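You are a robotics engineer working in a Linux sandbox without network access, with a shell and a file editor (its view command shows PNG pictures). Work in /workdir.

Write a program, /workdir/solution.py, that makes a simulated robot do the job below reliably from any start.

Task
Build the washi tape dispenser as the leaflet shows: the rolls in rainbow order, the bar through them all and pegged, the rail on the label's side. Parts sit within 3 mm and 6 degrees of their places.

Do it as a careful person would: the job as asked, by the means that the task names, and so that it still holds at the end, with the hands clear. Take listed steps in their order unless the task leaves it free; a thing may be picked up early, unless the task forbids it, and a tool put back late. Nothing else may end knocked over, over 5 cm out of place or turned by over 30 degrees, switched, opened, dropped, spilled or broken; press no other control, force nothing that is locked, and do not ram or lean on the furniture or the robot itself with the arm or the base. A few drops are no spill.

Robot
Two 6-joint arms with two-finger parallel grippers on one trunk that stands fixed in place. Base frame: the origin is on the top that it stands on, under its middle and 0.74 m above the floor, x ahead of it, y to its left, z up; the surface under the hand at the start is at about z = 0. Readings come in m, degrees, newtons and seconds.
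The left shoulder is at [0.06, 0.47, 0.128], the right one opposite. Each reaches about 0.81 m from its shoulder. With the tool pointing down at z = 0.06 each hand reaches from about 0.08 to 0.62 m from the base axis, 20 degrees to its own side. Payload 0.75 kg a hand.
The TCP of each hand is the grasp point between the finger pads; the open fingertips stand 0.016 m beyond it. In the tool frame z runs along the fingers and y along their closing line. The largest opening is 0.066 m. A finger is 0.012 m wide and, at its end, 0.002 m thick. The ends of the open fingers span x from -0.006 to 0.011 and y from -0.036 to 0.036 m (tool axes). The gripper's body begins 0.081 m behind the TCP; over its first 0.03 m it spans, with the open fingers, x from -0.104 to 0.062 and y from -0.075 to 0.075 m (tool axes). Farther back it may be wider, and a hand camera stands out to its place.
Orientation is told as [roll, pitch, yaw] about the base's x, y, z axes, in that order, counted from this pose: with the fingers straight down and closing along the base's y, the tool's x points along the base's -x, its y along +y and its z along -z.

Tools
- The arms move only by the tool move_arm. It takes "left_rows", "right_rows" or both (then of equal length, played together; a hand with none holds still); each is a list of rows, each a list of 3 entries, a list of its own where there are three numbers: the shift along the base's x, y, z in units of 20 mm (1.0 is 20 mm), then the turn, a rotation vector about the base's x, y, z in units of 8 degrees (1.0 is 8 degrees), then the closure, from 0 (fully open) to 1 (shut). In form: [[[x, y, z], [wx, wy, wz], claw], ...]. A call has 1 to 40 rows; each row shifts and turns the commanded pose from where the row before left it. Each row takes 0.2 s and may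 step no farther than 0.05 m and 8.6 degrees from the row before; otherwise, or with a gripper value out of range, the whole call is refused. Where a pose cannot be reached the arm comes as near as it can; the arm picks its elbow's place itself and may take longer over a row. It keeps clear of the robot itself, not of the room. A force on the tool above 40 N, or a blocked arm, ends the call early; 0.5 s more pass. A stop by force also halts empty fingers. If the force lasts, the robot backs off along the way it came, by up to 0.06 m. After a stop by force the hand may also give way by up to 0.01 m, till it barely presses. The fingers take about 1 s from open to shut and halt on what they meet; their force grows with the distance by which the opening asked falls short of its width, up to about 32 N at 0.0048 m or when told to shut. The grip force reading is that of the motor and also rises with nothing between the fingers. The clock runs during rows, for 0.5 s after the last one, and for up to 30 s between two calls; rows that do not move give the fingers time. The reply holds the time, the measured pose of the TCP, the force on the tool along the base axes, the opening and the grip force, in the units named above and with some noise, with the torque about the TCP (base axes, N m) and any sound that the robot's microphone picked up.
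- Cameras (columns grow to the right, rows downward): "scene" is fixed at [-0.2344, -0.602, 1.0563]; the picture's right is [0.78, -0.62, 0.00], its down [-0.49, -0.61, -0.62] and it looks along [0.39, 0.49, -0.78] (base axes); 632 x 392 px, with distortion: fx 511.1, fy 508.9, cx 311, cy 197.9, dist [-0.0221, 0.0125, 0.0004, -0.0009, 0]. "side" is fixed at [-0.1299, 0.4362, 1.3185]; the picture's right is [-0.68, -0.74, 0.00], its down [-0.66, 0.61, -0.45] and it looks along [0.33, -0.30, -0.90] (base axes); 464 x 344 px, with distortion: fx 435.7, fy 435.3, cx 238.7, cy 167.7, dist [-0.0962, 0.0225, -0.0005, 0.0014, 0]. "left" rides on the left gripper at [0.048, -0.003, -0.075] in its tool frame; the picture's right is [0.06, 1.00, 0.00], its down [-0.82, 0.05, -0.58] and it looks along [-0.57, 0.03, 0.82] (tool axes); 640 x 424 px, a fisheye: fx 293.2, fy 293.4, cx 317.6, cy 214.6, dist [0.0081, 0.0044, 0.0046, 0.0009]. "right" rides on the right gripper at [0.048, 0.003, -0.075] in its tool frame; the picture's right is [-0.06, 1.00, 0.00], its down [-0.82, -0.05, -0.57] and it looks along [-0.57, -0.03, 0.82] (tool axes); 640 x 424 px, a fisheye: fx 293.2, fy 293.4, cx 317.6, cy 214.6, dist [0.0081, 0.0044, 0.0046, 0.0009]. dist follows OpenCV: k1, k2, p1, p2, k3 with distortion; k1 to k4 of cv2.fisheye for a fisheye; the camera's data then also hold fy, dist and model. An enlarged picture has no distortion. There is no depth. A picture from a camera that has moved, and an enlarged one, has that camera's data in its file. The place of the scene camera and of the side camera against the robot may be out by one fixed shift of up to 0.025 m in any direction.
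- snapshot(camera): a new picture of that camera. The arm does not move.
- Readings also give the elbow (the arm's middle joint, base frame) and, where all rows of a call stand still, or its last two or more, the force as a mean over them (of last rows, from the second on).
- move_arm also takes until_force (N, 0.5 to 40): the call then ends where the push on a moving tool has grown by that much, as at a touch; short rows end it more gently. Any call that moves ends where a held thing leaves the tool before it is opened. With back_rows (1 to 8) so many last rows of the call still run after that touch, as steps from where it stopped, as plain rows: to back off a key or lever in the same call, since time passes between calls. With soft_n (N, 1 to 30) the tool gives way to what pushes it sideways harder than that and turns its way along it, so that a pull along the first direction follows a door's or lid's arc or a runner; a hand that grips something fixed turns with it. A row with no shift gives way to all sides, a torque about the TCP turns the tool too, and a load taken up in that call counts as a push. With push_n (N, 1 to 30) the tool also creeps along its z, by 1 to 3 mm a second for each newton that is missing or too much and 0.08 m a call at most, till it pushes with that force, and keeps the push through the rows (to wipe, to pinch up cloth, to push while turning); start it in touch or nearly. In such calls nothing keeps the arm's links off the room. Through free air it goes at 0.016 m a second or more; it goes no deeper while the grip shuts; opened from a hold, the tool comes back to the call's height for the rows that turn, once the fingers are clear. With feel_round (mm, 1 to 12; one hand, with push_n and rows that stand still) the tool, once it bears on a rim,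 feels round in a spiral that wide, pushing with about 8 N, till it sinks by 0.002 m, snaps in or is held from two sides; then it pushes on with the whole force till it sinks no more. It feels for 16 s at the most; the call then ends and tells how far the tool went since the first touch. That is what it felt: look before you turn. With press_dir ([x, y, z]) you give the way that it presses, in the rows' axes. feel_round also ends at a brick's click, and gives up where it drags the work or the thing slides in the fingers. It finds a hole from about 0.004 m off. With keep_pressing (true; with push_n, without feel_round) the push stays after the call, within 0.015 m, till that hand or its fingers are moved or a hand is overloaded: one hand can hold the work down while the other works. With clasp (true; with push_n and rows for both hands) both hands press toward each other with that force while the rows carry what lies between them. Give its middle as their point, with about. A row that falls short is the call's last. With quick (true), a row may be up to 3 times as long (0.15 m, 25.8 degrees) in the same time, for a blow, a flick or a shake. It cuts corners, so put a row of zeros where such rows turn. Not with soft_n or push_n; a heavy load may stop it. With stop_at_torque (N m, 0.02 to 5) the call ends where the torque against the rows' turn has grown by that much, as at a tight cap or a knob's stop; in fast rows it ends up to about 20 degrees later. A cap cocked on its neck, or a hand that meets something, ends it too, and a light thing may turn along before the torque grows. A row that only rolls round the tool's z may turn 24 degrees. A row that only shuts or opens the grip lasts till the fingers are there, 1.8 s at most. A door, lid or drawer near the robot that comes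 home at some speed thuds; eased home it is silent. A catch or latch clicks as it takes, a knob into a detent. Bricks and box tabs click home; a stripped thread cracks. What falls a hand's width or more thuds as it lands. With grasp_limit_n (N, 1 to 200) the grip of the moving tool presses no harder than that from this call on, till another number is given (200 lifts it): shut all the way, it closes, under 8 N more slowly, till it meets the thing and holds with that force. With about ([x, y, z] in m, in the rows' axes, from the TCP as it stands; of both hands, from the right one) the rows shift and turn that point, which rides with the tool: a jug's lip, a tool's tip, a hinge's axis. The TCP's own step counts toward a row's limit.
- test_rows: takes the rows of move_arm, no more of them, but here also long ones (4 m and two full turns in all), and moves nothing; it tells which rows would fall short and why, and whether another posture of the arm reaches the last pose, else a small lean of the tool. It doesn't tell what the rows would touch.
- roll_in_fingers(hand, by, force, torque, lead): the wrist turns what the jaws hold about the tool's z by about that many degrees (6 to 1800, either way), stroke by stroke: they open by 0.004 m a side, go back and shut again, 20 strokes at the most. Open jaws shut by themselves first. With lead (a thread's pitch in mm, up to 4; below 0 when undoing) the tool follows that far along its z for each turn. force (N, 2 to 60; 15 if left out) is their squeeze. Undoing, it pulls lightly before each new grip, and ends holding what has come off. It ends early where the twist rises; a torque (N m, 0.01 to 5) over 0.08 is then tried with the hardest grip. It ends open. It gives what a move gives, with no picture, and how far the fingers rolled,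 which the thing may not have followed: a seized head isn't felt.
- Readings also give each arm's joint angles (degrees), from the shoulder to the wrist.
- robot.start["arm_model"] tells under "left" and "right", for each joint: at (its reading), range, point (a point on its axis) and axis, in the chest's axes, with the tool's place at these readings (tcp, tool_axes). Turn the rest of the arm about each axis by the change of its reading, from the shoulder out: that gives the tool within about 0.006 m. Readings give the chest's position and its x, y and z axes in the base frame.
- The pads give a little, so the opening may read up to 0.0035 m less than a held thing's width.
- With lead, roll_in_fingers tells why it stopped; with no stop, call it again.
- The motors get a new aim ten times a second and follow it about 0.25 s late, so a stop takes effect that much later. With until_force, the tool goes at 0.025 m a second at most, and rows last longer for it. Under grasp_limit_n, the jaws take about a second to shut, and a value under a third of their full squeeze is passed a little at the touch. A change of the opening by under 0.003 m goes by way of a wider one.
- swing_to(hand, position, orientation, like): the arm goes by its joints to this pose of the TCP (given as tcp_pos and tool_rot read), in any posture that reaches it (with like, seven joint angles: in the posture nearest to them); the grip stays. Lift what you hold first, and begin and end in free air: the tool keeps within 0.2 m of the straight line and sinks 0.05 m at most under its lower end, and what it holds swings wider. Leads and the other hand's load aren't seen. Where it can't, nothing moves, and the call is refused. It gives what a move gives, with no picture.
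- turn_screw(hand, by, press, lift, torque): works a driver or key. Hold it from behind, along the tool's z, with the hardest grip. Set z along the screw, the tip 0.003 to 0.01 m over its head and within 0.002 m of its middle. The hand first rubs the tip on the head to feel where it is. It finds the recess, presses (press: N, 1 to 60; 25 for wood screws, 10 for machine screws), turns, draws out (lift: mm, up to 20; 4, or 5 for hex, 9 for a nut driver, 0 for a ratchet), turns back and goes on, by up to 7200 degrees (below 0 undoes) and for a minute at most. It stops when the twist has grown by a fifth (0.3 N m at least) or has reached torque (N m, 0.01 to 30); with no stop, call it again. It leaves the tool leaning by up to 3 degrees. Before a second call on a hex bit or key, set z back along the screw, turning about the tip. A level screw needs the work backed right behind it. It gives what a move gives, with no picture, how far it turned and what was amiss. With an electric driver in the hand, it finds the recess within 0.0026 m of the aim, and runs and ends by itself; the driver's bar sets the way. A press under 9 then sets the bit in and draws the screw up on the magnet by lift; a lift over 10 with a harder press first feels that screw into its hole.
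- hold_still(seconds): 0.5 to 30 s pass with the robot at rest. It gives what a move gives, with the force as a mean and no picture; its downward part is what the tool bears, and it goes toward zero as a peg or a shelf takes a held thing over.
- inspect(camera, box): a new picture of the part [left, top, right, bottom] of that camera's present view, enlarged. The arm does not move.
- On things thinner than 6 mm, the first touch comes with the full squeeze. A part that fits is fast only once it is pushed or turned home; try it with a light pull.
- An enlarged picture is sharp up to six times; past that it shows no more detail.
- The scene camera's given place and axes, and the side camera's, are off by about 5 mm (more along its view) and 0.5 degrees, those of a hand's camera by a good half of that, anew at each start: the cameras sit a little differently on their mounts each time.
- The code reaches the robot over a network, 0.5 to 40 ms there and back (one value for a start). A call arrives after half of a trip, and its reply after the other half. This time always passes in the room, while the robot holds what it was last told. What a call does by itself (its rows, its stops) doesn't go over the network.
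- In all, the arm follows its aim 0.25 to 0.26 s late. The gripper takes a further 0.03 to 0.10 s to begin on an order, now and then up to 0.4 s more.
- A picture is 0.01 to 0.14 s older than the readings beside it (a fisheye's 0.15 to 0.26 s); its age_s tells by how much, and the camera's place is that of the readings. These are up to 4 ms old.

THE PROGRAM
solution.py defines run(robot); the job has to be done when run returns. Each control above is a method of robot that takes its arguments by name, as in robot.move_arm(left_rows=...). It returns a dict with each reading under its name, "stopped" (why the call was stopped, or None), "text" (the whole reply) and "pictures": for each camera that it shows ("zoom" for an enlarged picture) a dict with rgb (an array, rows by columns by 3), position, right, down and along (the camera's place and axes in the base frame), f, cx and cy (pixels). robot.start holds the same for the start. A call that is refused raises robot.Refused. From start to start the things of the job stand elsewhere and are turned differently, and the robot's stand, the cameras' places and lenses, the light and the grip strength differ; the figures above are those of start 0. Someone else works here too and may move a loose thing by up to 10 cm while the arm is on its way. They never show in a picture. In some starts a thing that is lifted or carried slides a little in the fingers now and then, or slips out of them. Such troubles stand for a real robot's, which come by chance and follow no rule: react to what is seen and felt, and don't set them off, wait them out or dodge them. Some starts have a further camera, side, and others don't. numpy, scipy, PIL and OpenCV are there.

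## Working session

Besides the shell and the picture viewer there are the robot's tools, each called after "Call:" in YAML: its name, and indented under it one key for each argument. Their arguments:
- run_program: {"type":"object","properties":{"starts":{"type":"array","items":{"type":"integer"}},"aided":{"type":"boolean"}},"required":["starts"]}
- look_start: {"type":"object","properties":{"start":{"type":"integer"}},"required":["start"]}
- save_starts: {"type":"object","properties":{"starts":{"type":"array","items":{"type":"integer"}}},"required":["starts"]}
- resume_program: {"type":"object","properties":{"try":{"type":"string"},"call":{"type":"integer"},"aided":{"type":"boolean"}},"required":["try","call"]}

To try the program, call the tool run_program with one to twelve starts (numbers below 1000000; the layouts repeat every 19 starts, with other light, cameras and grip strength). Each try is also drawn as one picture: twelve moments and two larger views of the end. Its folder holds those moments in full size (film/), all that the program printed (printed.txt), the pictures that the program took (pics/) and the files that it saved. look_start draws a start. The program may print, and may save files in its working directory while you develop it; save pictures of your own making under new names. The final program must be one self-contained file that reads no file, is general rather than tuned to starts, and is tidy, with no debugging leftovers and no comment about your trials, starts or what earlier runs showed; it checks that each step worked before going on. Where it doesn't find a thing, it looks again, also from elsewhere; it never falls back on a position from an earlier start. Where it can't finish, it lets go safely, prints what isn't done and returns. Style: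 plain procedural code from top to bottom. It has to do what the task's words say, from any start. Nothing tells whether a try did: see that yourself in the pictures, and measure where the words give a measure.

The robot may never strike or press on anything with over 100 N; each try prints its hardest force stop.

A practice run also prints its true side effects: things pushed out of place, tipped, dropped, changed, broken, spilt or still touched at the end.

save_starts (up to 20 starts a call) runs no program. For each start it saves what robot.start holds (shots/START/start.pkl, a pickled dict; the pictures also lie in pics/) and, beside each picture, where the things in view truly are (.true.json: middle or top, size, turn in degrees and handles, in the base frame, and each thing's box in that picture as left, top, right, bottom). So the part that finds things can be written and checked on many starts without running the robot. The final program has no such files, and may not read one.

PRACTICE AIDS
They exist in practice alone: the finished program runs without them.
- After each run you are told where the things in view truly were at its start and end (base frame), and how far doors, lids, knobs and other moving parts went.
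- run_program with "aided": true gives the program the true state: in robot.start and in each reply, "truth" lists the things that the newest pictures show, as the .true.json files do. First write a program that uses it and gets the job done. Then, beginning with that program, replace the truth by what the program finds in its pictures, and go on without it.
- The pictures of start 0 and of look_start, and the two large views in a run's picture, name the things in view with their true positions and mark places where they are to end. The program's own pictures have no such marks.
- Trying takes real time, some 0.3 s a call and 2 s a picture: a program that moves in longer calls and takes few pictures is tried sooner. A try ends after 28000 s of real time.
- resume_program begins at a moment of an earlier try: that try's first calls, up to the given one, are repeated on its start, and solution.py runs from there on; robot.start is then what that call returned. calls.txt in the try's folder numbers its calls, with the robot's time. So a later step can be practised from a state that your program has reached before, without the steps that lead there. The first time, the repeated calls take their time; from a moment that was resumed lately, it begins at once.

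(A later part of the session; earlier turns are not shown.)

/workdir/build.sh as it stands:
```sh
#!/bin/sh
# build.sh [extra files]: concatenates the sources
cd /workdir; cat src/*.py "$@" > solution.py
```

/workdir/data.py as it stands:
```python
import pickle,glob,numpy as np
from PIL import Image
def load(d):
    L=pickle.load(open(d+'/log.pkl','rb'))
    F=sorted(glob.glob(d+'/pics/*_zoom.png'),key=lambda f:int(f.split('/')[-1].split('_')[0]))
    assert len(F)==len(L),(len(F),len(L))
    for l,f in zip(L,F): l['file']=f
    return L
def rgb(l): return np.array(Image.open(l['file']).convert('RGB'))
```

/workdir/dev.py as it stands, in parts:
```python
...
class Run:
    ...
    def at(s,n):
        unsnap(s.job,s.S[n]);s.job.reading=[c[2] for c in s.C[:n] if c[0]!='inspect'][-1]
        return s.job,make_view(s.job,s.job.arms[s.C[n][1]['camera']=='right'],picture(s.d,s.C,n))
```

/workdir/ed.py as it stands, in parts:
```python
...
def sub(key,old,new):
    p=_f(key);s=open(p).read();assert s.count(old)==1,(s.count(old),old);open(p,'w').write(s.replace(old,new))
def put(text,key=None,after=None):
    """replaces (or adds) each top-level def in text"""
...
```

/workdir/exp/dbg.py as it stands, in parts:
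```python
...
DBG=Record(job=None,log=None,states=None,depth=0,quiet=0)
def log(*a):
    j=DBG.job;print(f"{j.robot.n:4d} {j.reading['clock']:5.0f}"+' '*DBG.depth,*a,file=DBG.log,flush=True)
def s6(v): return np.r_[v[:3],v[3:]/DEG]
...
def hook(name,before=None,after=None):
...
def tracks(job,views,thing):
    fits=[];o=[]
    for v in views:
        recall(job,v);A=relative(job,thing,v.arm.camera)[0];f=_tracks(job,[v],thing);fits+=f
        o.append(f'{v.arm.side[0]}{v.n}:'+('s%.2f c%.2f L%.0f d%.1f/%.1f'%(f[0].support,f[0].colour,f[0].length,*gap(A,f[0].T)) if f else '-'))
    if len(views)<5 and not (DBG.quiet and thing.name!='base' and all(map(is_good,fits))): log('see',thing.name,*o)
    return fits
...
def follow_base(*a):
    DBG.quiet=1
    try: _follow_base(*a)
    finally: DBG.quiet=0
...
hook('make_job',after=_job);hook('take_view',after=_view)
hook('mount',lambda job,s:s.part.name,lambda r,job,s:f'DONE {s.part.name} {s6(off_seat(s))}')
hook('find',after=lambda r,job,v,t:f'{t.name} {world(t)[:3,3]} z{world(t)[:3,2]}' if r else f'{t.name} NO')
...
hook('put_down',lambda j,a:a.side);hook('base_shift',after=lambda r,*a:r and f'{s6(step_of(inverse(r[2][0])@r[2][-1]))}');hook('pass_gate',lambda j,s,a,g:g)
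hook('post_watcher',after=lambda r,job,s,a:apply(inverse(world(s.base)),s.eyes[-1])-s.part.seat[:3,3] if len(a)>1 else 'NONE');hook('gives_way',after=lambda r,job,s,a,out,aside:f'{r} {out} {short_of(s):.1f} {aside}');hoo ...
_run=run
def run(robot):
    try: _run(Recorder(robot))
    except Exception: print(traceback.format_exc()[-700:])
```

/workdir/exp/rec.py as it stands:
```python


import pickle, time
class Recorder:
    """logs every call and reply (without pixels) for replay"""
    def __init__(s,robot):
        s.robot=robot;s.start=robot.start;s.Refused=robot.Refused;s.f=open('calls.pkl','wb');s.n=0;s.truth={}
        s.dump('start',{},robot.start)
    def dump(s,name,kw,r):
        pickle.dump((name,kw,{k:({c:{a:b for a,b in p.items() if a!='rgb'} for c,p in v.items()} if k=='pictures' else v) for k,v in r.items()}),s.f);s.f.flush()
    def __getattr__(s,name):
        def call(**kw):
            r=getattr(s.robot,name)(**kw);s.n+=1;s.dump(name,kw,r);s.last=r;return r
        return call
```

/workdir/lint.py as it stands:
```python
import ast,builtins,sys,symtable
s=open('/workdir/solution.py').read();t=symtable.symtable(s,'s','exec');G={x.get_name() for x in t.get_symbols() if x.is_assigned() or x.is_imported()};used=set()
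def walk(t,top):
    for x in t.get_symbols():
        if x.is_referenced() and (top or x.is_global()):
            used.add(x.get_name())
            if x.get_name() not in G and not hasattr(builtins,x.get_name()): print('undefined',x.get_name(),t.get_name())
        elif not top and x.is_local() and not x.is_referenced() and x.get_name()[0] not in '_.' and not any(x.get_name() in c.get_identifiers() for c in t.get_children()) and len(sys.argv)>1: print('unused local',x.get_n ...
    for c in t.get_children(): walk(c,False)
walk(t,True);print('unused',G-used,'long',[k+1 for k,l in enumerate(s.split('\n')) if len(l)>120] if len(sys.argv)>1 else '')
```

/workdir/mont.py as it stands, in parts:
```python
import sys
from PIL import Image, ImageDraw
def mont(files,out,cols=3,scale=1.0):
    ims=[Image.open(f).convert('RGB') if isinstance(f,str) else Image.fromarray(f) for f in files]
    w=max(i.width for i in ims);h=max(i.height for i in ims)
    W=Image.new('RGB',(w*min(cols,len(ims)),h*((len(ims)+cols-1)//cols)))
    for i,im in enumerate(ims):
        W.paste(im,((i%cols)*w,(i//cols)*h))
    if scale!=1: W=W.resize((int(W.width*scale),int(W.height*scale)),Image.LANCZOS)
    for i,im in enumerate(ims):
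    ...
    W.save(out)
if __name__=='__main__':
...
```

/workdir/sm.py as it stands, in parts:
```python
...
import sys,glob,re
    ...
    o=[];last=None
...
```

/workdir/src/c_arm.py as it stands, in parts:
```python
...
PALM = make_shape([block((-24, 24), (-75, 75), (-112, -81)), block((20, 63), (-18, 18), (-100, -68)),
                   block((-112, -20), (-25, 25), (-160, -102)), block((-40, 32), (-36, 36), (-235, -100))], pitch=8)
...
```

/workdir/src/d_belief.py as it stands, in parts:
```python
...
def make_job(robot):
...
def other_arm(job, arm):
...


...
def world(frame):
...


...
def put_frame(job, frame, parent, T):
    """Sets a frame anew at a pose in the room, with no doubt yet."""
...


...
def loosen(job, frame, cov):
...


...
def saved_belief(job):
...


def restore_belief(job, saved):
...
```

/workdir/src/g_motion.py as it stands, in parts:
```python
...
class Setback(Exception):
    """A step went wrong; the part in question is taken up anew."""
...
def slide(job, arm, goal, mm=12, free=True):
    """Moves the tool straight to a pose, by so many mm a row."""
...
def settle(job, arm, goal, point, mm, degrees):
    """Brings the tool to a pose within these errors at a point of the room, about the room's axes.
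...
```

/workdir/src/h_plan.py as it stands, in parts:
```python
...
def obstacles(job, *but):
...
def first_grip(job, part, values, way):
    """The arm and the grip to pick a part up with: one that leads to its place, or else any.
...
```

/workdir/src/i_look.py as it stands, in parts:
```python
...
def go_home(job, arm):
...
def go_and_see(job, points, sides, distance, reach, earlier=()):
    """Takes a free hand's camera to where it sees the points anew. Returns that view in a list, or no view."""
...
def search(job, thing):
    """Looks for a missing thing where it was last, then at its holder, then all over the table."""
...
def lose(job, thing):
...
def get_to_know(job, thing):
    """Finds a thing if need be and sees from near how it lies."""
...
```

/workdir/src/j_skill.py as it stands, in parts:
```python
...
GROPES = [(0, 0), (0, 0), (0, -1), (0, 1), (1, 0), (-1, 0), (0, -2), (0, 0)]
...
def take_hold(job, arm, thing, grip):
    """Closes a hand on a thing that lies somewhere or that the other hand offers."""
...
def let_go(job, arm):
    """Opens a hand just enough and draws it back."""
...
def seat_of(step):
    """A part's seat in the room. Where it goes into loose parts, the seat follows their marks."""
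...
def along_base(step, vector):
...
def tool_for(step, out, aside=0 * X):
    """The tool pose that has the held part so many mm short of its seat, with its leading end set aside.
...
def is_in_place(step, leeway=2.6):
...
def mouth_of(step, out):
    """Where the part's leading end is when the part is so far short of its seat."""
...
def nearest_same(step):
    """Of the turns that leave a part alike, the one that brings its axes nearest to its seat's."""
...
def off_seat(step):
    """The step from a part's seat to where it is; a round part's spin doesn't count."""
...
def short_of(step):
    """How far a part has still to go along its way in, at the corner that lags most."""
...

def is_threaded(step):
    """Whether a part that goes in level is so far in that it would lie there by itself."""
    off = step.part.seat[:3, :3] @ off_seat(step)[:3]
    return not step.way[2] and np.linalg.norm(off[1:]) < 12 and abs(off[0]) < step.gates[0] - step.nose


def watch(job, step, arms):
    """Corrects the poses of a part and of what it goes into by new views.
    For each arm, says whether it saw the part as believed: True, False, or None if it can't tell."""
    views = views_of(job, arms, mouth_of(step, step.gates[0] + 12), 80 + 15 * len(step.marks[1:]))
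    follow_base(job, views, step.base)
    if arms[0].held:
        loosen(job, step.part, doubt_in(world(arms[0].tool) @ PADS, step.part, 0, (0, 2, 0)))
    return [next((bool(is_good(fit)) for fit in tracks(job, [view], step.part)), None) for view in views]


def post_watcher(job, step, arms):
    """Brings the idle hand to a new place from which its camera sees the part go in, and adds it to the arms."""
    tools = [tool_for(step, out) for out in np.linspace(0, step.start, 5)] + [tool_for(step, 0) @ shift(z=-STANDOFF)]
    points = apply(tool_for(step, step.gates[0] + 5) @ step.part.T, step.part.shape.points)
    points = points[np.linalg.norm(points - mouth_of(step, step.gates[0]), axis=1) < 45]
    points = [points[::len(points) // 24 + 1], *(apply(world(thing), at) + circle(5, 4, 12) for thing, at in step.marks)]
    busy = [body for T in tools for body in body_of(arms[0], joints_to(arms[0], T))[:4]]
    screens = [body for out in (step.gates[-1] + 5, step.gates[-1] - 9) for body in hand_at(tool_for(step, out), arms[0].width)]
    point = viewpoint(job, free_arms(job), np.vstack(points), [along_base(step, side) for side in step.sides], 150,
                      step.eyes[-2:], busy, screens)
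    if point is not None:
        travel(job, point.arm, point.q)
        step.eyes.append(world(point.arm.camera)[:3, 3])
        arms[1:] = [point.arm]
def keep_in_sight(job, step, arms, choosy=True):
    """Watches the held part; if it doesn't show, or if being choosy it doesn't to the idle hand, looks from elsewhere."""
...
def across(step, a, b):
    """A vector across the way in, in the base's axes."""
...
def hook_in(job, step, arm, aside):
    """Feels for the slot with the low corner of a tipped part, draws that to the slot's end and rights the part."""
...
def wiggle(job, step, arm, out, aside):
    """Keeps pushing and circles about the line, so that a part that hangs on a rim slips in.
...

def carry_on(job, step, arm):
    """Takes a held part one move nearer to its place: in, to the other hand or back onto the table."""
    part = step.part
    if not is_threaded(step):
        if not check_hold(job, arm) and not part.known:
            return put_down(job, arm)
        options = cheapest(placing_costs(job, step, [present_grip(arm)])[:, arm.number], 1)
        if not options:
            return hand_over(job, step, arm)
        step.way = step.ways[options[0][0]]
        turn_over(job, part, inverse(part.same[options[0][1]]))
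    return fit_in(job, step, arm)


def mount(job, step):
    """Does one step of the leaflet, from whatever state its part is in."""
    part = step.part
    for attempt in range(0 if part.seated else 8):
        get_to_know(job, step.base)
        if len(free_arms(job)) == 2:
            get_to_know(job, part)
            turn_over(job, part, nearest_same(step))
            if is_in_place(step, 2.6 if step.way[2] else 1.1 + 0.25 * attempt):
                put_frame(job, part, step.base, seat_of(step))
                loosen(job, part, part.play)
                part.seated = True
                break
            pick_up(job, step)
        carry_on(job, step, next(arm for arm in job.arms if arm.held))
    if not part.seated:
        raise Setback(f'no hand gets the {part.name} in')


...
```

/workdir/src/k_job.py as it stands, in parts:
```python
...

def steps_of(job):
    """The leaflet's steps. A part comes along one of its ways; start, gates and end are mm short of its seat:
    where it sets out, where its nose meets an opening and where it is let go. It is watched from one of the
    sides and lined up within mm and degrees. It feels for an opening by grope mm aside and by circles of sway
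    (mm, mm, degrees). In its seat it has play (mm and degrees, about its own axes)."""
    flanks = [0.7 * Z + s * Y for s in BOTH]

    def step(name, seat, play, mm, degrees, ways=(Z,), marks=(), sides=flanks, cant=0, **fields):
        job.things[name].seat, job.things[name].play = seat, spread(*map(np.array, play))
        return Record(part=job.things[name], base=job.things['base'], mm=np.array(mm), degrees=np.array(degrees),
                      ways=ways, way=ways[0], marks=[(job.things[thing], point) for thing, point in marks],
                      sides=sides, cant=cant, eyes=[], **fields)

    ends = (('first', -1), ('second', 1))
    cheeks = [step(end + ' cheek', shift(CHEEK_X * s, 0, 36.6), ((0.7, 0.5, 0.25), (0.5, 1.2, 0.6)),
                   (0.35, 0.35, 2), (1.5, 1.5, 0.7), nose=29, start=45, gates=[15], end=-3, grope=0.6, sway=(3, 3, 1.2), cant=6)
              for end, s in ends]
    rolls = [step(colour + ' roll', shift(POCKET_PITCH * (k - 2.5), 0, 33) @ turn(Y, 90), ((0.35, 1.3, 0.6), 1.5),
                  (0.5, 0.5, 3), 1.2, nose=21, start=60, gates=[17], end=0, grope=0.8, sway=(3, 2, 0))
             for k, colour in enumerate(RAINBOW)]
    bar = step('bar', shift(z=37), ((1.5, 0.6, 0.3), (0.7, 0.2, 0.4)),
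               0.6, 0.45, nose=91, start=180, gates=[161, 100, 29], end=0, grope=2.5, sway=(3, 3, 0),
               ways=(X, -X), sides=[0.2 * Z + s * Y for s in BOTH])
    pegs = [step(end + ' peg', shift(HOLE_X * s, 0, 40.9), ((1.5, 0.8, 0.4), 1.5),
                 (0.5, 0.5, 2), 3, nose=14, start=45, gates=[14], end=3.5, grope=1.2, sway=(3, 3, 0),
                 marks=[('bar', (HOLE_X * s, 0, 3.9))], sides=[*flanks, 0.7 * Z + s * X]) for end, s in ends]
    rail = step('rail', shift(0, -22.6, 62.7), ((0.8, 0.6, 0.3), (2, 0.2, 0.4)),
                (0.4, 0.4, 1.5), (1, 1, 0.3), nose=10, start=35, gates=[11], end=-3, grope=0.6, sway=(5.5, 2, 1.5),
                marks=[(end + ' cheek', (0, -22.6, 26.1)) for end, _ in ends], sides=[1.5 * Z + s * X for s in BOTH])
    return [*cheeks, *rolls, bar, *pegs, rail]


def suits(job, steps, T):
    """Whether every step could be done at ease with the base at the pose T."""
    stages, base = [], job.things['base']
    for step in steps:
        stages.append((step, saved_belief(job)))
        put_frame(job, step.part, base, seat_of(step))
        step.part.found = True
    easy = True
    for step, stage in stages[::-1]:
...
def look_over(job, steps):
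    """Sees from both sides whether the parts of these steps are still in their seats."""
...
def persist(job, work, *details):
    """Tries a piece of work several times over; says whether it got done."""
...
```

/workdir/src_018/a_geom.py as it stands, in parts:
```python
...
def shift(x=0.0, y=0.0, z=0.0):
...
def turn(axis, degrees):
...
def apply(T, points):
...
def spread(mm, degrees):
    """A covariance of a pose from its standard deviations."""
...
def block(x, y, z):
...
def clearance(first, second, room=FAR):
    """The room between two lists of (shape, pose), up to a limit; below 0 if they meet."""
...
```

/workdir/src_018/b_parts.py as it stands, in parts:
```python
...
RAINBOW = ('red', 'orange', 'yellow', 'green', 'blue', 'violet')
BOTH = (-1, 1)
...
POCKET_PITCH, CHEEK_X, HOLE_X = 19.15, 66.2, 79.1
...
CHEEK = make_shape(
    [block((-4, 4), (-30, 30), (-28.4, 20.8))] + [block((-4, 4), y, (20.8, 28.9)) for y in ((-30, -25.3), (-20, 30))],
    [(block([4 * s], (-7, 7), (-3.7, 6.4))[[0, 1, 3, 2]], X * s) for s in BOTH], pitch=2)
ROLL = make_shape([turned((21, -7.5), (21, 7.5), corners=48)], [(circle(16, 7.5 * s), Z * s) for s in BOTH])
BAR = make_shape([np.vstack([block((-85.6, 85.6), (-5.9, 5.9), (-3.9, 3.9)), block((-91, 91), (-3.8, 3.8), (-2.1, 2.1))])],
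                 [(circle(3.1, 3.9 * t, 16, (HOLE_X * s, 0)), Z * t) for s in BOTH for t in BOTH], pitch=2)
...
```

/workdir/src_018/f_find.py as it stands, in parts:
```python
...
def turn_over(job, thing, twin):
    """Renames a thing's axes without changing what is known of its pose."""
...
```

```bash
cd /workdir && cat > p.py <<'EOF'
from ed import *
put('''
def is_threaded(step):
    """Whether the bar is so far in that it would lie there by itself, or another part is strung on it."""
    off = step.part.seat[:3, :3] @ off_seat(step)[:3]
    if step.part.shape is BAR:
        return np.linalg.norm(off[1:]) < 12 and abs(off[0]) < step.gates[0] - step.nose
    return step.part.shape in (CHEEK, ROLL) and step.bar.seated and np.linalg.norm(off) < 40


def gauge_depth(job, step):
    """Sees from both ends how far the bar is in; its long edges alone would fit at any depth."""
    bar, views = step.part, []
    for s in BOTH:
        points = apply(seat_of(step), block(np.arange(75, 130, 10) * s, (-6, 6), [8]))
        views += go_and_see(job, points, [along_base(step, (0.2 * s, 0.5 * t, 1)) for t in BOTH], 160, 90)
    follow_base(job, views, step.base)
    before, most, best = saved_belief(job), 10, None
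    for x in range(-72, 73, 6):
        put_frame(job, bar, step.base, seat_of(step) @ shift(x))
        loosen(job, bar, spread(np.array([2.5, 1, 1]), np.array([1, 1.5, 0.7])))
        evidence = sum(fit.evidence for fit in tracks(job, 2 * views, bar))
        if evidence > most:
            most, best = evidence, saved_belief(job)
        restore_belief(job, before)
    if best is None:
        lose(job, bar)
    restore_belief(job, best)
    bar.known = True
''')
put('''
def line_up(job, step, arms, gate, aside):
    """Holds the part still and in line before an opening, at each of its hovers in turn."""
    for hover in step.hovers:
        for first in (True, False):
            keep_in_sight(job, step, arms, choosy=first and hover == step.hovers[0])
            mouth = mouth_of(step, max(gate + hover, step.gates[0]))
            if not settle(job, arms[0], tool_for(step, gate + hover, aside), mouth, step.mm, step.degrees):
                break


def gives_way(job, step, arms, gate, out, aside):
    """Pushes the part on through an opening, to so far short of its seat; says whether it went along."""
    slide(job, arms[0], tool_for(step, out, aside), 4, free=False)
    for again in (False, True):
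        if any(step.sway) and (again or short_of(step) > out + 5):
            wiggle(job, step, arms[0], out, aside)
        seen = watch(job, step, arms)
        if (any(seen) or False not in seen) and short_of(step) < min(out + 5.3, gate - 1.3):
            return True
    return False


def pass_gate(job, step, arms, gate):
    """Guides the part's leading end through an opening, and home after the last one. Where it meets the rim,
    tries again, a little aside and watched from elsewhere."""
    arm = arms[0]
    pushes = [out for out in [gate - step.probe] if out > step.end + 4] + [step.end] * (gate == step.gates[-1])
    for attempt, grope in enumerate(GROPES):
        if attempt and clearance([(PALM, tool_for(step, 0))], obstacles(job, step.part)) < 4:
            raise Setback(f'the {step.part.name} has turned too far in the fingers')
        aside = step.grope * across(step, *grope)
        slide(job, arm, tool_for(step, gate + step.hovers[0], aside), 6, free=not attempt)
        if attempt in (1, 7) and not is_threaded(step):
            post_watcher(job, step, arms)
        line_up(job, step, arms, gate, aside)
        if step.cant:
            hook_in(job, step, arm, aside)
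        if all(gives_way(job, step, arms, gate, out, aside) for out in pushes):
            return
        if is_threaded(step) and short_of(step) < gate - 12:
            return
    raise Setback(f'the {step.part.name} does not go in')


def leave(job, step, arm, T):
    """Lets go of a part on the base, where it is to come to rest at the pose T."""
    put_frame(job, step.part, step.base, T)
    loosen(job, step.part, spread(1.5, np.degrees(1.2 / step.part.shape.radius)))
    step.part.known = False
    let_go(job, arm)


def fit_in(job, step, arm):
    """Carries a part to its place, guides it in and lets go. A threaded part is never drawn back."""
    arms = [arm]
    go_home(job, other_arm(job, arm))
    try:
        (post_watcher if is_threaded(step) else set_out)(job, step, arms)
        for gate in step.gates:
            if short_of(step) > gate - 6:
                pass_gate(job, step, arms, gate)
        if is_threaded(step):
            settle(job, arm, tool_for(step, 0), world(arm.tool)[:3, 3], (0.7, 0.7, 2), 2)
    except Setback:
        if is_threaded(step):
            leave(job, step, arm, world(step.part))
        raise
    leave(job, step, arm, shift(*along_base(step, step.way * short_of(step) * is_threaded(step))) @ seat_of(step))
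    step.part.known = any(watch(job, step, arms)) and is_in_place(step)
''')
put('''
def size_up(job, step):
    """Finds a step's part if need be and sees how it lies."""
    if not step.part.found:
        search(job, step.part)
    if step.part.shape is BAR and is_threaded(step):
        gauge_depth(job, step)
    get_to_know(job, step.part)
    turn_over(job, step.part, nearest_same(step))
''','j_skill','carry_on')
sub('j_skill',"""            get_to_know(job, part)
            turn_over(job, part, nearest_same(step))
""","""            size_up(job, step)
""")
put('''
def centre_bar(job, pegs):
    """Slides the bar back to the middle by one of its pegs if it has crept to one side."""
    for step in (3 * pegs)[:3]:
        for each in pegs:
            mount(job, each)
        crept = np.mean([(each.part.T - each.part.seat)[0, 3] for each in pegs])
        if abs(crept) < 1.5:
            return
        arm, grip = first_grip(job, step.part, np.zeros((1, 1, 1)), Z * step.end)
        go_home(job, other_arm(job, arm))
        step.part.seated = False
        take_hold(job, arm, step.part, grip)
        loosen(job, step.bar, spread(2 * X, 0))
        goal = world(step.base) @ step.part.seat @ shift(-0.6 * np.sign(crept), 0, step.end + 1)
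        try:
            for aim in (shift(z=step.end) @ world(step.part), goal):
                settle(job, arm, shift(*(aim - world(step.part))[:3, 3]) @ world(arm.tool), aim[:3, 3], step.mm, 2)
        finally:
            leave(job, step, arm, world(step.base) @ step.part.seat)
        look_over(job, pegs)
''','k_job','look_over')
put('''
def run(robot):
    job = make_job(robot)
    steps = steps_of(job)
    strung, bar, pegs, rail = steps[:8], steps[8], steps[9:11], steps[11]
    works = [(get_bearings,), (make_room, steps)]
    for stage in (strung, [*strung, bar, *pegs], steps):
        works += [*((mount, step) for step in stage), (look_over, stage), *((mount, step) for step in stage)]
    for work in [*works, (centre_bar, pegs)]:
        if not persist(job, *work):
            break
    persist(job, clear_hands)
    undone = [step.part.name for step in steps if not step.part.seated]
    print('Not in place: ' + ', '.join(undone) if undone else 'The dispenser is built.')
'''.replace("strung, bar, pegs, rail = steps[:8], steps[8], steps[9:11], steps[11]\n    ","").replace("(strung, [*strung, bar, *pegs], steps)","(steps[:8], steps[:11], steps)").replace("(centre_bar, pegs)","(centre_bar, steps[9:11])"))
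sub('k_job',"cant=0, **fields):","cant=0, hovers=(5,), probe=9, **fields):")
sub('k_job',"cant=cant, eyes=[],","cant=cant, hovers=hovers, probe=probe, bar=job.things['bar'], eyes=[],")
sub('k_job',"""((1.5, 0.8, 0.4), 1.5),
                 (0.5, 0.5, 2), 3, nose=14, start=45, gates=[14], end=3.5, grope=1.2, sway=(3, 3, 0),""","""((3, 0.8, 0.4), 1.5),
                 (0.5, 0.5, 1), 3, nose=14, start=45, gates=[14], end=3.5, grope=1.2, sway=(0, 0, 0), hovers=(5, 0.5), probe=4,""")
EOF
python3 p.py; grep -n "class Record\|^Record\|import" src/a_geom.py; python3 ed.py saved_belief restore_belief spread; sed -i 's/lambda r,job,s,a,out,aside/lambda r,job,s,a,gate,out,aside/' exp/dbg.py
cat >> exp/dbg.py <<'EOF'
hook('gauge_depth',after=lambda r,j,s:s6(off_seat(s)));hook('centre_bar',lambda j,P:[round((p.part.T-p.part.seat)[0,3],1) for p in P],lambda r,j,P:[round((p.part.T-p.part.seat)[0,3],1) for p in P])
EOF
sed -i 's/if len(views)<5 and not/if len(views)<4 and not/' exp/dbg.py
```

```text
1:import itertools
2:from types import SimpleNamespace as Record
4:import cv2
5:import numpy as np
6:from scipy.linalg import block_diag
7:from scipy.spatial import ConvexHull
8:from scipy.spatial.distance import cdist
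def saved_belief(job):
    return job.cov.copy(), [dict(vars(frame)) for frame in job.frames]

def restore_belief(job, saved):
    job.cov = saved[0].copy()
    for frame, fields in zip(job.frames, saved[1]):
        vars(frame).update(fields)

def spread(mm, degrees):
    """A covariance of a pose from its standard deviations."""
    return np.diag(np.r_[np.ones(3) * mm, np.ones(3) * degrees * DEG] ** 2)
```

```bash
cd /workdir && cat > p.py <<'EOF'
from ed import *
sub('j_skill',"return step.part.shape in (CHEEK, ROLL) and step.bar.seated and","return step.strung and step.bar.seated and")
sub('j_skill',"tracks(job, 2 * views, bar)","tracks(job, views, bar)")
put('''
def steps_of(job):
    """The leaflet's steps. A part comes along one of its ways; start, gates and end are mm short of its seat:
    where it sets out, where its nose meets an opening and where it is let go. It is watched from one of the
    sides, lined up within mm and degrees at its hovers before an opening, and pushed in by probe mm at first.
    It feels for an opening tipped by cant degrees, by grope mm aside and by circles of sway (mm, mm, degrees).
    In its seat it has play (mm and degrees, about its own axes)."""
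    flanks, ends = [0.7 * Z + s * Y for s in BOTH], (('first', -1), ('second', 1))
    usual = dict(base=job.things['base'], bar=job.things['bar'], ways=[Z], way=Z, sides=flanks, hovers=[5], probe=9,
                 cant=0, strung=False)

    def step(name, seat, play, mm, degrees, marks=(), **fields):
        job.things[name].seat, job.things[name].play = seat, spread(*map(np.array, play))
        return Record(part=job.things[name], mm=np.array(mm), degrees=np.array(degrees), eyes=[],
                      marks=[(job.things[thing], point) for thing, point in marks], **usual | fields)

    cheeks = [step(end + ' cheek', shift(CHEEK_X * s, 0, 36.6), play=((0.7, 0.5, 0.25), (0.5, 1.2, 0.6)),
                   mm=(0.35, 0.6, 1.5), degrees=(1.5, 1.5, 0.7), nose=29, start=45, gates=[15], end=-3,
                   grope=0.6, sway=(3, 3, 1.2), cant=6, strung=True) for end, s in ends]
    rolls = [step(colour + ' roll', shift(POCKET_PITCH * (k - 2.5), 0, 33) @ turn(Y, 90), play=((0.35, 1.3, 0.6), 1.5),
                  mm=(0.5, 0.5, 3), degrees=1.2, nose=21, start=60, gates=[17], end=0,
                  grope=0.8, sway=(3, 2, 0), strung=True) for k, colour in enumerate(RAINBOW)]
    bar = step('bar', shift(z=37), play=((1.5, 0.6, 0.3), (0.7, 0.2, 0.4)),
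               mm=0.6, degrees=0.45, nose=91, start=180, gates=[161, 100, 29], end=0,
               grope=2.5, sway=(3, 3, 0), ways=[X, -X], way=X, sides=[0.2 * Z + s * Y for s in BOTH])
    pegs = [step(end + ' peg', shift(HOLE_X * s, 0, 40.9), play=((3, 0.8, 0.4), 1.5),
                 mm=(0.5, 0.5, 1), degrees=3, nose=14, start=45, gates=[14], end=3.5,
                 grope=1.2, sway=(0, 0, 0), hovers=[5, 0.5], probe=4, sides=[*flanks, 0.7 * Z + s * X],
                 marks=[('bar', (HOLE_X * s, 0, 3.9))]) for end, s in ends]
    rail = step('rail', shift(0, -22.6, 62.7), play=((0.8, 0.6, 0.3), (2, 0.2, 0.4)),
                mm=(0.4, 0.4, 1.5), degrees=(1, 1, 0.3), nose=10, start=35, gates=[11], end=-3,
                grope=0.6, sway=(5.5, 2, 1.5), sides=[1.5 * Z + s * X for s in BOTH],
                marks=[(end + ' cheek', (0, -22.6, 26.1)) for end, _ in ends])
    return [*cheeks, *rolls, bar, *pegs, rail]


def centre_bar(job, pegs):
    """Slides the bar back to the middle by one of its pegs if it has crept to one side."""
    for step in pegs:
        mount(job, step)
    for step in (3 * pegs)[:3]:
        crept = np.mean([(each.part.T - each.part.seat)[0, 3] for each in pegs])
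        if abs(crept) < 1.7:
            break
        arm, grip = first_grip(job, step.part, np.zeros((1, 1, 1)), Z * step.end)
        go_home(job, other_arm(job, arm))
        step.part.seated = False
        take_hold(job, arm, step.part, grip)
        raised = shift(z=step.end) @ world(arm.tool)
        goal = shift(*along_base(step, -X * (crept + 0.6 * np.sign(crept)))) @ raised
        try:
            slide(job, arm, raised, free=False)
            settle(job, arm, goal, goal[:3, 3], (0.5, 1, 1.5), 2)
        finally:
            step.bar.T = step.bar.seat
            leave(job, step, arm, seat_of(step))
        mount(job, step)
        look_over(job, pegs)


def run(robot):
    job = make_job(robot)
    steps = steps_of(job)
    works = [(get_bearings,), (make_room, steps)]
    for stage in (steps[:8], steps[:10], steps[:11], steps):
        mounts = [(mount, step) for step in stage]
        works += [*mounts, (look_over, stage), *mounts, (centre_bar, stage[9:11])]
    for work in works:
        if not persist(job, *work):
            break
    persist(job, clear_hands)
    undone = [step.part.name for step in steps if not step.part.seated]
    print('Not in place: ' + ', '.join(undone) if undone else 'The dispenser is built.')
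''')
EOF
python3 p.py; sed -i "s/hook('mount',lambda job,s:s.part.name,lambda r,job,s:f'DONE {s.part.name} {s6(off_seat(s))}')/hook('mount',lambda job,s:s.part.name,lambda r,job,s:f'DONE {s.part.name}')\n_mount=mount\ndef mount(job,s):\n    if not s.part.seated: _mount(job,s)/; s/if len(views)<4 and not/if len(views)<5 and DBG.quiet<2 and not/" exp/dbg.py
cat >> exp/dbg.py <<'EOF'
_lose=lose;_restore=restore_belief;_gauge=gauge_depth;_put=put_frame
def put_frame(job,f,*a):
    if getattr(DBG,'g',0): DBG.quiet=2
    _put(job,f,*a)
def gauge_depth(*a):
    DBG.g=1
    try: _gauge(*a)
    finally: DBG.g=DBG.quiet=0
EOF
cat > exp/sab.py <<'EOF'


# sabotage: first peg of odd-x starts misses; the bar is shifted before the rail
SAB=Record(pop=0,creep=0)
_gives_way=gives_way
def gives_way(job,step,arms,gate,out,aside):
    if step.part.name=='first peg' and not SAB.pop:
        SAB.pop=1;log('SABOTAGE pop');a=np.array([-4.5,0,0])
        slide(job,arms[0],tool_for(step,19));slide(job,arms[0],tool_for(step,19,a));slide(job,arms[0],tool_for(step,4,a),4,free=False)
        step.sway=(2,2,0);wiggle(job,step,arms[0],4,a);step.sway=(0,0,0);slide(job,arms[0],tool_for(step,19,a),free=False)
        return False
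    return _gives_way(job,step,arms,gate,out,aside)
_centre=centre_bar
def centre_bar(job,pegs):
    if job.things['rail'].seated and not SAB.creep:
        SAB.creep=1;log('SABOTAGE creep')
        for p in pegs: p.part.T=shift(2.7)@p.part.seat
    _centre(job,pegs)
EOF
./build.sh exp/sab.py exp/rec.py exp/dbg.py; ./py lint.py a; cat > t7.py <<'EOF'
from dev import *
R=Run('018_start56')
job,v1=R.at(545);job,v2=R.at(546);V=[v1,v2]
st=R.steps[8]
def go_and_see(*a): return [V.pop(0)]
t=time.time();gauge_depth(job,st);print(s6(off_seat(st)),time.time()-t)
EOF
./py t7.py
```

```text
unused local corners turned
unused local normal_1 edge_samples
unused local normal_2 edge_samples
unused local width grips_round
unused local short grips_round
unused local cost grips_round
unused local across grips_round
unused local roll kinds_of_things
unused local T fingers_at
unused local width fingers_at
unused local tones make_palette
unused local total make_palette
unused local alike make_palette
unused local thing blockers_of
unused local margin blockers_of
unused local up visible_edges
unused local T rival_fits
unused local cov rival_fits
unused local blockers rival_fits
unused local T stencil
unused local eye stencil
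unused local top stencil
unused local mix_ups guesses
unused local first play
unused local arm joint_line
unused local but obstacles
unused local s genexpr
unused local tool first_grip
unused local spot resting_place
unused local y survey
unused local x survey
unused local to survey
unused local aside hook_in
unused local x base_shift
unused local y base_shift
unused local yaw base_shift
unused local dump Recorder
unused local ix snap
unused local robot _job
unused local arm _view
unused local a _view
unused local k _view
unused local j lambda
unused local a lambda
unused local r lambda
unused local j lambda
unused local a lambda
unused local job lambda
unused local r lambda
unused local job lambda
unused local job lambda
unused local v lambda
unused local job lambda
unused local v lambda
unused local job lambda
unused local r lambda
unused local job lambda
unused local t lambda
unused local g lambda
unused local r lambda
unused local job lambda
unused local job lambda
unused local x lambda
unused local k lambda
unused local r lambda
unused local job lambda
unused local x lambda
unused local k lambda
unused local job lambda
unused local a lambda
unused local job lambda
unused local a lambda
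unused local r lambda
unused local a lambda
unused local j lambda
unused local j lambda
unused local a lambda
unused local j lambda
unused local s lambda
unused local a lambda
unused local r lambda
unused local job lambda
unused local job lambda
unused local a lambda
unused local gate lambda
unused local a lambda
unused local r lambda
unused local job lambda
unused local r lambda
unused local j lambda
unused local j lambda
unused local r lambda
unused local j lambda
unused {'wrap', 'FINGERTIP', '_restore', '_lose'} long [194, 201, 550, 850, 974, 1180, 1657, 1727, 1729, 1739, 2092, 2093, 2111, 2126, 2151, 2152, 2170, 2176, 2177, 2178, 2183]Traceback (most recent call last):
  File "/workdir/t7.py", line 6, in <module>
    t=time.time();gauge_depth(job,st);print(s6(off_seat(st)),time.time()-t)
                  ~~~~~~~~~~~^^^^^^^^
  File "/workdir/src/j_skill.py", line 214, in gauge_depth
    views += go_and_see(job, points, [along_base(step, (0.2 * s, 0.5 * t, 1)) for t in BOTH], 160, 90)
             ~~~~~~~~~~^^^^^^^^^^^^^^^^^^^^^^^^^^^^^^^^^^^^^^^^^^^^^^^^^^^^^^^^^^^^^^^^^^^^^^^^^^^^^^^
  File "/workdir/src/i_look.py", line 35, in go_and_see
    travel(job, point.arm, point.q)
    ~~~~~~^^^^^^^^^^^^^^^^^^^^^^^^^
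  File "/workdir/src/h_plan.py", line 58, in travel
    follow(job, (arm, path))
    ~~~~~~^^^^^^^^^^^^^^^^^^
  File "/workdir/src/g_motion.py", line 75, in follow
    play(job, *((arm, own + own[-1:]) for (arm, _), own in zip(moves, aims)))
    ~~~~^^^^^^^^^^^^^^^^^^^^^^^^^^^^^^^^^^^^^^^^^^^^^^^^^^^^^^^^^^^^^^^^^^^^^
  File "/workdir/src/g_motion.py", line 47, in play
    take_reading(job, job.robot.move_arm(**{key: own[first:first + 40] for key, own in rows.items()}))
                      ^^^^^^^^^^^^^^^^^^
AttributeError: 'types.SimpleNamespace' object has no attribute 'move_arm'
```

```bash
cd /workdir && cat > t7.py <<'EOF'
from dev import *
import dev
R=Run('018_start56')
for a,b in((545,546),(502,505),(635,636)):
    job,v1=R.at(a);job,v2=R.at(b);V=[v1,v2]
    st=R.steps[8]
    dev.go_and_see=lambda *a: [V.pop(0)]
    t=time.time();gauge_depth(job,st);print(s6(off_seat(st)),time.time()-t)
EOF
./py t7.py
```

```text
[-30.3    0.66  -1.19   1.45   2.61   1.79] 1.3150837421417236
[74.08  0.19 -0.26 -2.95  1.89  2.63] 2.02231764793396
[-0.71  1.38 -1.63  1.39  2.75  0.84] 1.4065437316894531
```

Call:
run_program:
  starts: [42,43,44,40]
  aided: true

```text
start 42: the program ran to its end; ended at 3985 s after 3671 calls; force stops 0; side effects: none; picture: runs/022_start42/film.png
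truly, at the start (base frame, m): dispenser base middle [0.313, -0.224, 0.015], turned -164.0 degrees; dotted tape roll middle [0.178, 0.132, 0.029], turned -166.0 degrees; dotted tape roll middle [0.142, 0.277, 0.029], turned -166.0 degrees; dotted tape roll middle [0.203, 0.035, 0.029], turned -166.0 degrees; dotted tape roll middle [0.166, 0.18, 0.029], turned -166.0 degrees; dotted tape roll middle [0.19, 0.083, 0.029], turned -166.0 degrees; dotted tape roll middle [0.154, 0.229, 0.029], turned -166.0 degrees; end cheek middle [0.291, 0.043, 0.035], turned -86.0 degrees; lock peg middle [0.133, 0.013, 0.006], turned -31.0 degrees; end cheek middle [0.295, -0.011, 0.035], turned -86.0 degrees; lock peg middle [0.152, -0.105, 0.006], turned 71.0 degrees; spindle bar middle [0.213, -0.453, 0.018], turned -58.0 degrees; notched rail middle [0.258, -0.426, 0.016], turned -58.0 degrees; parts holder middle [0.296, -0.031, 0.011], turned -86.0 degrees; roll holder middle [0.171, 0.156, 0.007], turned -76.0 degrees; bar rest middle [0.235, -0.439, 0.007], turned -58.0 degrees
truly, at the end (base frame, m): dispenser base middle [0.33, -0.219, 0.015], turned -165.0 degrees; dotted tape roll middle [0.373, -0.201, 0.044], turned 108.0 degrees; dotted tape roll middle [0.355, -0.206, 0.042], turned -87.0 degrees; dotted tape roll middle [0.337, -0.212, 0.041], turned 101.0 degrees; dotted tape roll middle [0.318, -0.217, 0.04], turned 103.0 degrees; dotted tape roll middle [0.3, -0.223, 0.039], turned 94.0 degrees; dotted tape roll middle [0.282, -0.228, 0.037], turned 104.0 degrees; end cheek middle [0.387, -0.195, 0.053], turned -162.0 degrees; lock peg middle [0.253, -0.25, 0.038], turned -110.0 degrees; end cheek middle [0.264, -0.233, 0.044], turned -165.0 degrees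; lock peg middle [0.398, -0.19, 0.059], turned 84.0 degrees; spindle bar middle [0.323, -0.214, 0.05], turned -163.0 degrees; notched rail middle [0.258, -0.426, 0.016], turned -58.0 degrees; bar rest middle [0.235, -0.439, 0.007], turned -58.0 degrees; roll holder middle [0.173, 0.157, 0.007], turned -76.0 degrees
no hand gets the first peg in
no hand gets the first peg in
no hand gets the first peg in
no hand gets the second peg in
the second peg is not where it was
no hand can get at the second peg
the second peg is not to be seen
the second peg is not to be seen
the second peg is not to be seen
Not in place: second peg, rail

start 43: the program ran to its end; ended at 2247 s after 2421 calls; force stops 0; side effects: none; picture: runs/022_start43/film.png
truly, at the start (base frame, m): dispenser base middle [0.226, 0.023, 0.015], turned -160.0 degrees; dotted tape roll middle [0.189, 0.238, 0.029], turned -179.0 degrees; dotted tape roll middle [0.185, 0.388, 0.029], turned -179.0 degrees; dotted tape roll middle [0.191, 0.138, 0.029], turned -179.0 degrees; dotted tape roll middle [0.188, 0.288, 0.029], turned -179.0 degrees; dotted tape roll middle [0.19, 0.188, 0.029], turned -179.0 degrees; dotted tape roll middle [0.186, 0.338, 0.029], turned -179.0 degrees; end cheek middle [0.391, 0.241, 0.035], turned -81.0 degrees; lock peg middle [0.344, -0.065, 0.006], turned -73.0 degrees; end cheek middle [0.4, 0.187, 0.035], turned -81.0 degrees; lock peg middle [0.288, 0.423, 0.006], turned 41.0 degrees; spindle bar middle [0.106, -0.198, 0.018], turned -116.0 degrees; notched rail middle [0.153, -0.221, 0.016], turned -116.0 degrees; parts holder middle [0.403, 0.167, 0.011], turned -81.0 degrees; leaflet middle [0.593, 0.095, 0.133], turned -96.0 degrees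; roll holder middle [0.187, 0.263, 0.007], turned -89.0 degrees
truly, at the end (base frame, m): dispenser base middle [0.228, 0.043, 0.015], turned -140.0 degrees; dotted tape roll middle [0.266, 0.072, 0.033], turned -50.0 degrees; dotted tape roll middle [0.251, 0.061, 0.033], turned -50.0 degrees; dotted tape roll middle [0.236, 0.048, 0.033], turned -50.0 degrees; dotted tape roll middle [0.216, 0.029, 0.042], turned -103.0 degrees; dotted tape roll middle [0.199, 0.014, 0.035], turned 173.0 degrees; dotted tape roll middle [0.144, -0.021, 0.016], turned -11.0 degrees; end cheek middle [0.131, -0.029, 0.004], turned -146.0 degrees; lock peg middle [0.302, 0.149, 0.007], turned 7.0 degrees; end cheek middle [0.279, 0.084, 0.037], turned -140.0 degrees; lock peg middle [0.288, 0.423, 0.006], turned 41.0 degrees; spindle bar middle [0.274, 0.079, 0.038], turned -140.0 degrees; notched rail middle [0.153, -0.221, 0.016], turned -116.0 degrees; roll holder middle [0.188, 0.264, 0.007], turned -89.0 degrees; bar rest middle [0.129, -0.209, 0.007], turned -116.0 degrees; parts holder middle [0.403, 0.169, 0.011], turned -80.0 degrees
the yellow roll does not show in the hand
the first peg does not go in
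the first peg does not go in
the first peg does not go in
the first peg does not go in
the first peg does not go in
the first peg is not where it was
Not in place: first peg, second peg, rail

start 44: the program ran to its end; ended at 1409 s after 1020 calls; force stops 0; side effects: none; picture: runs/022_start44/film.png
truly, at the start (base frame, m): dispenser base middle [0.434, -0.052, 0.015], turned -93.0 degrees; dotted tape roll middle [0.234, 0.216, 0.029], turned 176.0 degrees; dotted tape roll middle [0.243, 0.366, 0.029], turned 176.0 degrees; dotted tape roll middle [0.227, 0.116, 0.029], turned 176.0 degrees; dotted tape roll middle [0.237, 0.266, 0.029], turned 176.0 degrees; dotted tape roll middle [0.23, 0.166, 0.029], turned 176.0 degrees; dotted tape roll middle [0.24, 0.316, 0.029], turned 176.0 degrees; end cheek middle [0.399, 0.25, 0.035], turned -83.0 degrees; lock peg middle [0.255, -0.133, 0.006], turned 40.0 degrees; end cheek middle [0.405, 0.195, 0.035], turned -83.0 degrees; lock peg middle [0.161, 0.193, 0.006], turned -39.0 degrees; spindle bar middle [0.226, -0.318, 0.018], turned -114.0 degrees; notched rail middle [0.273, -0.339, 0.016], turned -114.0 degrees; parts holder middle [0.408, 0.175, 0.011], turned -83.0 degrees; roll holder middle [0.234, 0.241, 0.007], turned -94.0 degrees; leaflet middle [0.636, -0.115, 0.133], turned -97.0 degrees
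truly, at the end (base frame, m): dispenser base middle [0.434, -0.051, 0.015], turned -92.0 degrees; dotted tape roll middle [0.435, -0.004, 0.033], turned -2.0 degrees; dotted tape roll middle [0.435, -0.023, 0.033], turned -2.0 degrees; dotted tape roll middle [0.435, -0.042, 0.033], turned 178.0 degrees; dotted tape roll middle [0.433, -0.061, 0.033], turned -2.0 degrees; dotted tape roll middle [0.434, -0.08, 0.033], turned -2.0 degrees; dotted tape roll middle [0.432, -0.099, 0.033], turned -2.0 degrees; end cheek middle [0.432, -0.117, 0.037], turned -92.0 degrees; lock peg middle [0.43, -0.13, 0.041], turned 9.0 degrees; end cheek middle [0.436, 0.015, 0.037], turned -92.0 degrees; lock peg middle [0.436, 0.028, 0.041], turned -168.0 degrees; spindle bar middle [0.433, -0.051, 0.038], turned 88.0 degrees; notched rail middle [0.412, -0.051, 0.063], turned 88.0 degrees; bar rest middle [0.249, -0.329, 0.007], turned -114.0 degrees; roll holder middle [0.235, 0.241, 0.007], turned -94.0 degrees; parts holder middle [0.407, 0.176, 0.011], turned -84.0 degrees
The dispenser is built.

start 40: the program ran to its end; ended at 1009 s after 791 calls; force stops 0; side effects: none; picture: runs/022_start40/film.png
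truly, at the start (base frame, m): dispenser base middle [0.139, 0.013, 0.015], turned 105.0 degrees; dotted tape roll middle [0.227, 0.277, 0.029], turned 168.0 degrees; dotted tape roll middle [0.259, 0.424, 0.029], turned 168.0 degrees; dotted tape roll middle [0.205, 0.179, 0.029], turned 168.0 degrees; dotted tape roll middle [0.237, 0.326, 0.029], turned 168.0 degrees; dotted tape roll middle [0.216, 0.228, 0.029], turned 168.0 degrees; dotted tape roll middle [0.248, 0.375, 0.029], turned 168.0 degrees; end cheek middle [0.358, 0.368, 0.035], turned -81.0 degrees; lock peg middle [0.467, 0.084, 0.006], turned -78.0 degrees; end cheek middle [0.366, 0.314, 0.035], turned -81.0 degrees; lock peg middle [0.483, 0.111, 0.006], turned -16.0 degrees; spindle bar middle [0.339, -0.162, 0.018], turned -84.0 degrees; notched rail middle [0.391, -0.157, 0.016], turned -84.0 degrees; parts holder middle [0.37, 0.294, 0.011], turned -81.0 degrees; roll holder middle [0.231, 0.302, 0.007], turned -102.0 degrees; bar rest middle [0.365, -0.159, 0.007], turned -84.0 degrees
truly, at the end (base frame, m): dispenser base middle [0.141, 0.003, 0.015], turned 106.0 degrees; dotted tape roll middle [0.153, -0.043, 0.033], turned 16.0 degrees; dotted tape roll middle [0.148, -0.025, 0.033], turned -164.0 degrees; dotted tape roll middle [0.144, -0.006, 0.033], turned 15.0 degrees; dotted tape roll middle [0.14, 0.012, 0.033], turned -170.0 degrees; dotted tape roll middle [0.135, 0.03, 0.034], turned -177.0 degrees; dotted tape roll middle [0.131, 0.05, 0.035], turned 21.0 degrees; end cheek middle [0.16, -0.062, 0.037], turned 106.0 degrees; lock peg middle [0.164, -0.078, 0.041], turned 116.0 degrees; end cheek middle [0.128, 0.066, 0.044], turned 105.0 degrees; lock peg middle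 [0.448, 0.194, 0.007], turned 173.0 degrees; spindle bar middle [0.145, -0.002, 0.042], turned -76.0 degrees; notched rail middle [0.391, -0.157, 0.016], turned -84.0 degrees; roll holder middle [0.232, 0.302, 0.007], turned -103.0 degrees; parts holder middle [0.37, 0.294, 0.011], turned -81.0 degrees; bar rest middle [0.365, -0.159, 0.007], turned -84.0 degrees
the violet roll is not where it was
a pose was out of reach
the right arm has no free way
the right arm has no free way
the right arm has no free way
the right arm has no free way
the right arm has no free way
the right arm has no free way
the right arm has no free way
the right arm has no free way
the right arm has no free way
the right arm has no free way
the right arm has no free way
the right arm has no free way
Not in place: violet roll, second peg, rail
```

```bash
cd /workdir; ./py sm.py 022; ./py anom.py 022
```

```text
40  1ch35:L 2ch83:L red139:L ora175:L yel221:L gre261:L blu298:L vio345:L bar395:LwwR 1pe512:RwxxR vio740:<746:where_it_was>?R<776:out_of_reach>
42  1ch35:R 2ch94:R red141:R ora182:LR yel240:R gre281:R blu326:R vio368:LR bar436:R 1pe526:LRwxRRRRRRRxRR<1172:first_peg_in>RRRRRRRRxx<1720:first_peg_in>RRRRRRRRR<2214:first_peg_in>RRR 2pe2406:LRRxRRRRRx<3029:second_peg_in>RRRRRRRx<3487:where_it_was>?R<3563:the_second_peg>?<3599:to_be_seen>?<3633:to_be_seen>?<3667:to_be_seen>
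43  2pe3635:RL 1ch67:L 2ch114:L red169:L ora212:L yel257:Lwwwwx<325:in_the_hand>v?LR gre406:Lwwxwwx blu498:L vio540:L bar585:L 1pe679:RLwxxxxxxxx<1023:not_go_in>xxxxxxxx<1315:not_go_in>xxxxxxxx<1629:not_go_in>xxxxxxxx<1907:not_go_in>xxxxxxxx<2197:not_go_in>xxxxx<2415:where_it_was>
44  1pe2202:? 1ch60:L 2ch110:LR red175:LR ora228:LR yel284:Rw gre330:L blu374:LR vio434:L bar482:RL 1pe590:LRLwxL 2pe746:RLRx rai882:RwwxwwL
022_start40 {'bar': ((569, 54), (791, 42), 223)} {'bar': [-5.9, -2.5, 42.0], 'rail': [-222.7, -196.2, 16.0]} [('dispenser base', 10, 1.0)]
022_start42 {'bar': ((610, 54), (3671, 50), 3062)} {'bar': [5.5, -6.6, 50.0], 'rail': [123.1, 181.3, 16.0]} [('dispenser base', 18, -1.0)]
022_start43 {'bar': ((754, 53), (2339, 41), 1156)} {'bar': [-58.4, 2.0, 38.0], 'rail': [227.1, 154.0, 16.0]} [('dispenser base', 20, 20.0)]
022_start44 {'bar': ((676, 44), (677, 41), 2)} {'bar': [0.0, -1.0, 38.0], 'rail': [0.8, -22.0, 63.0]} []
```

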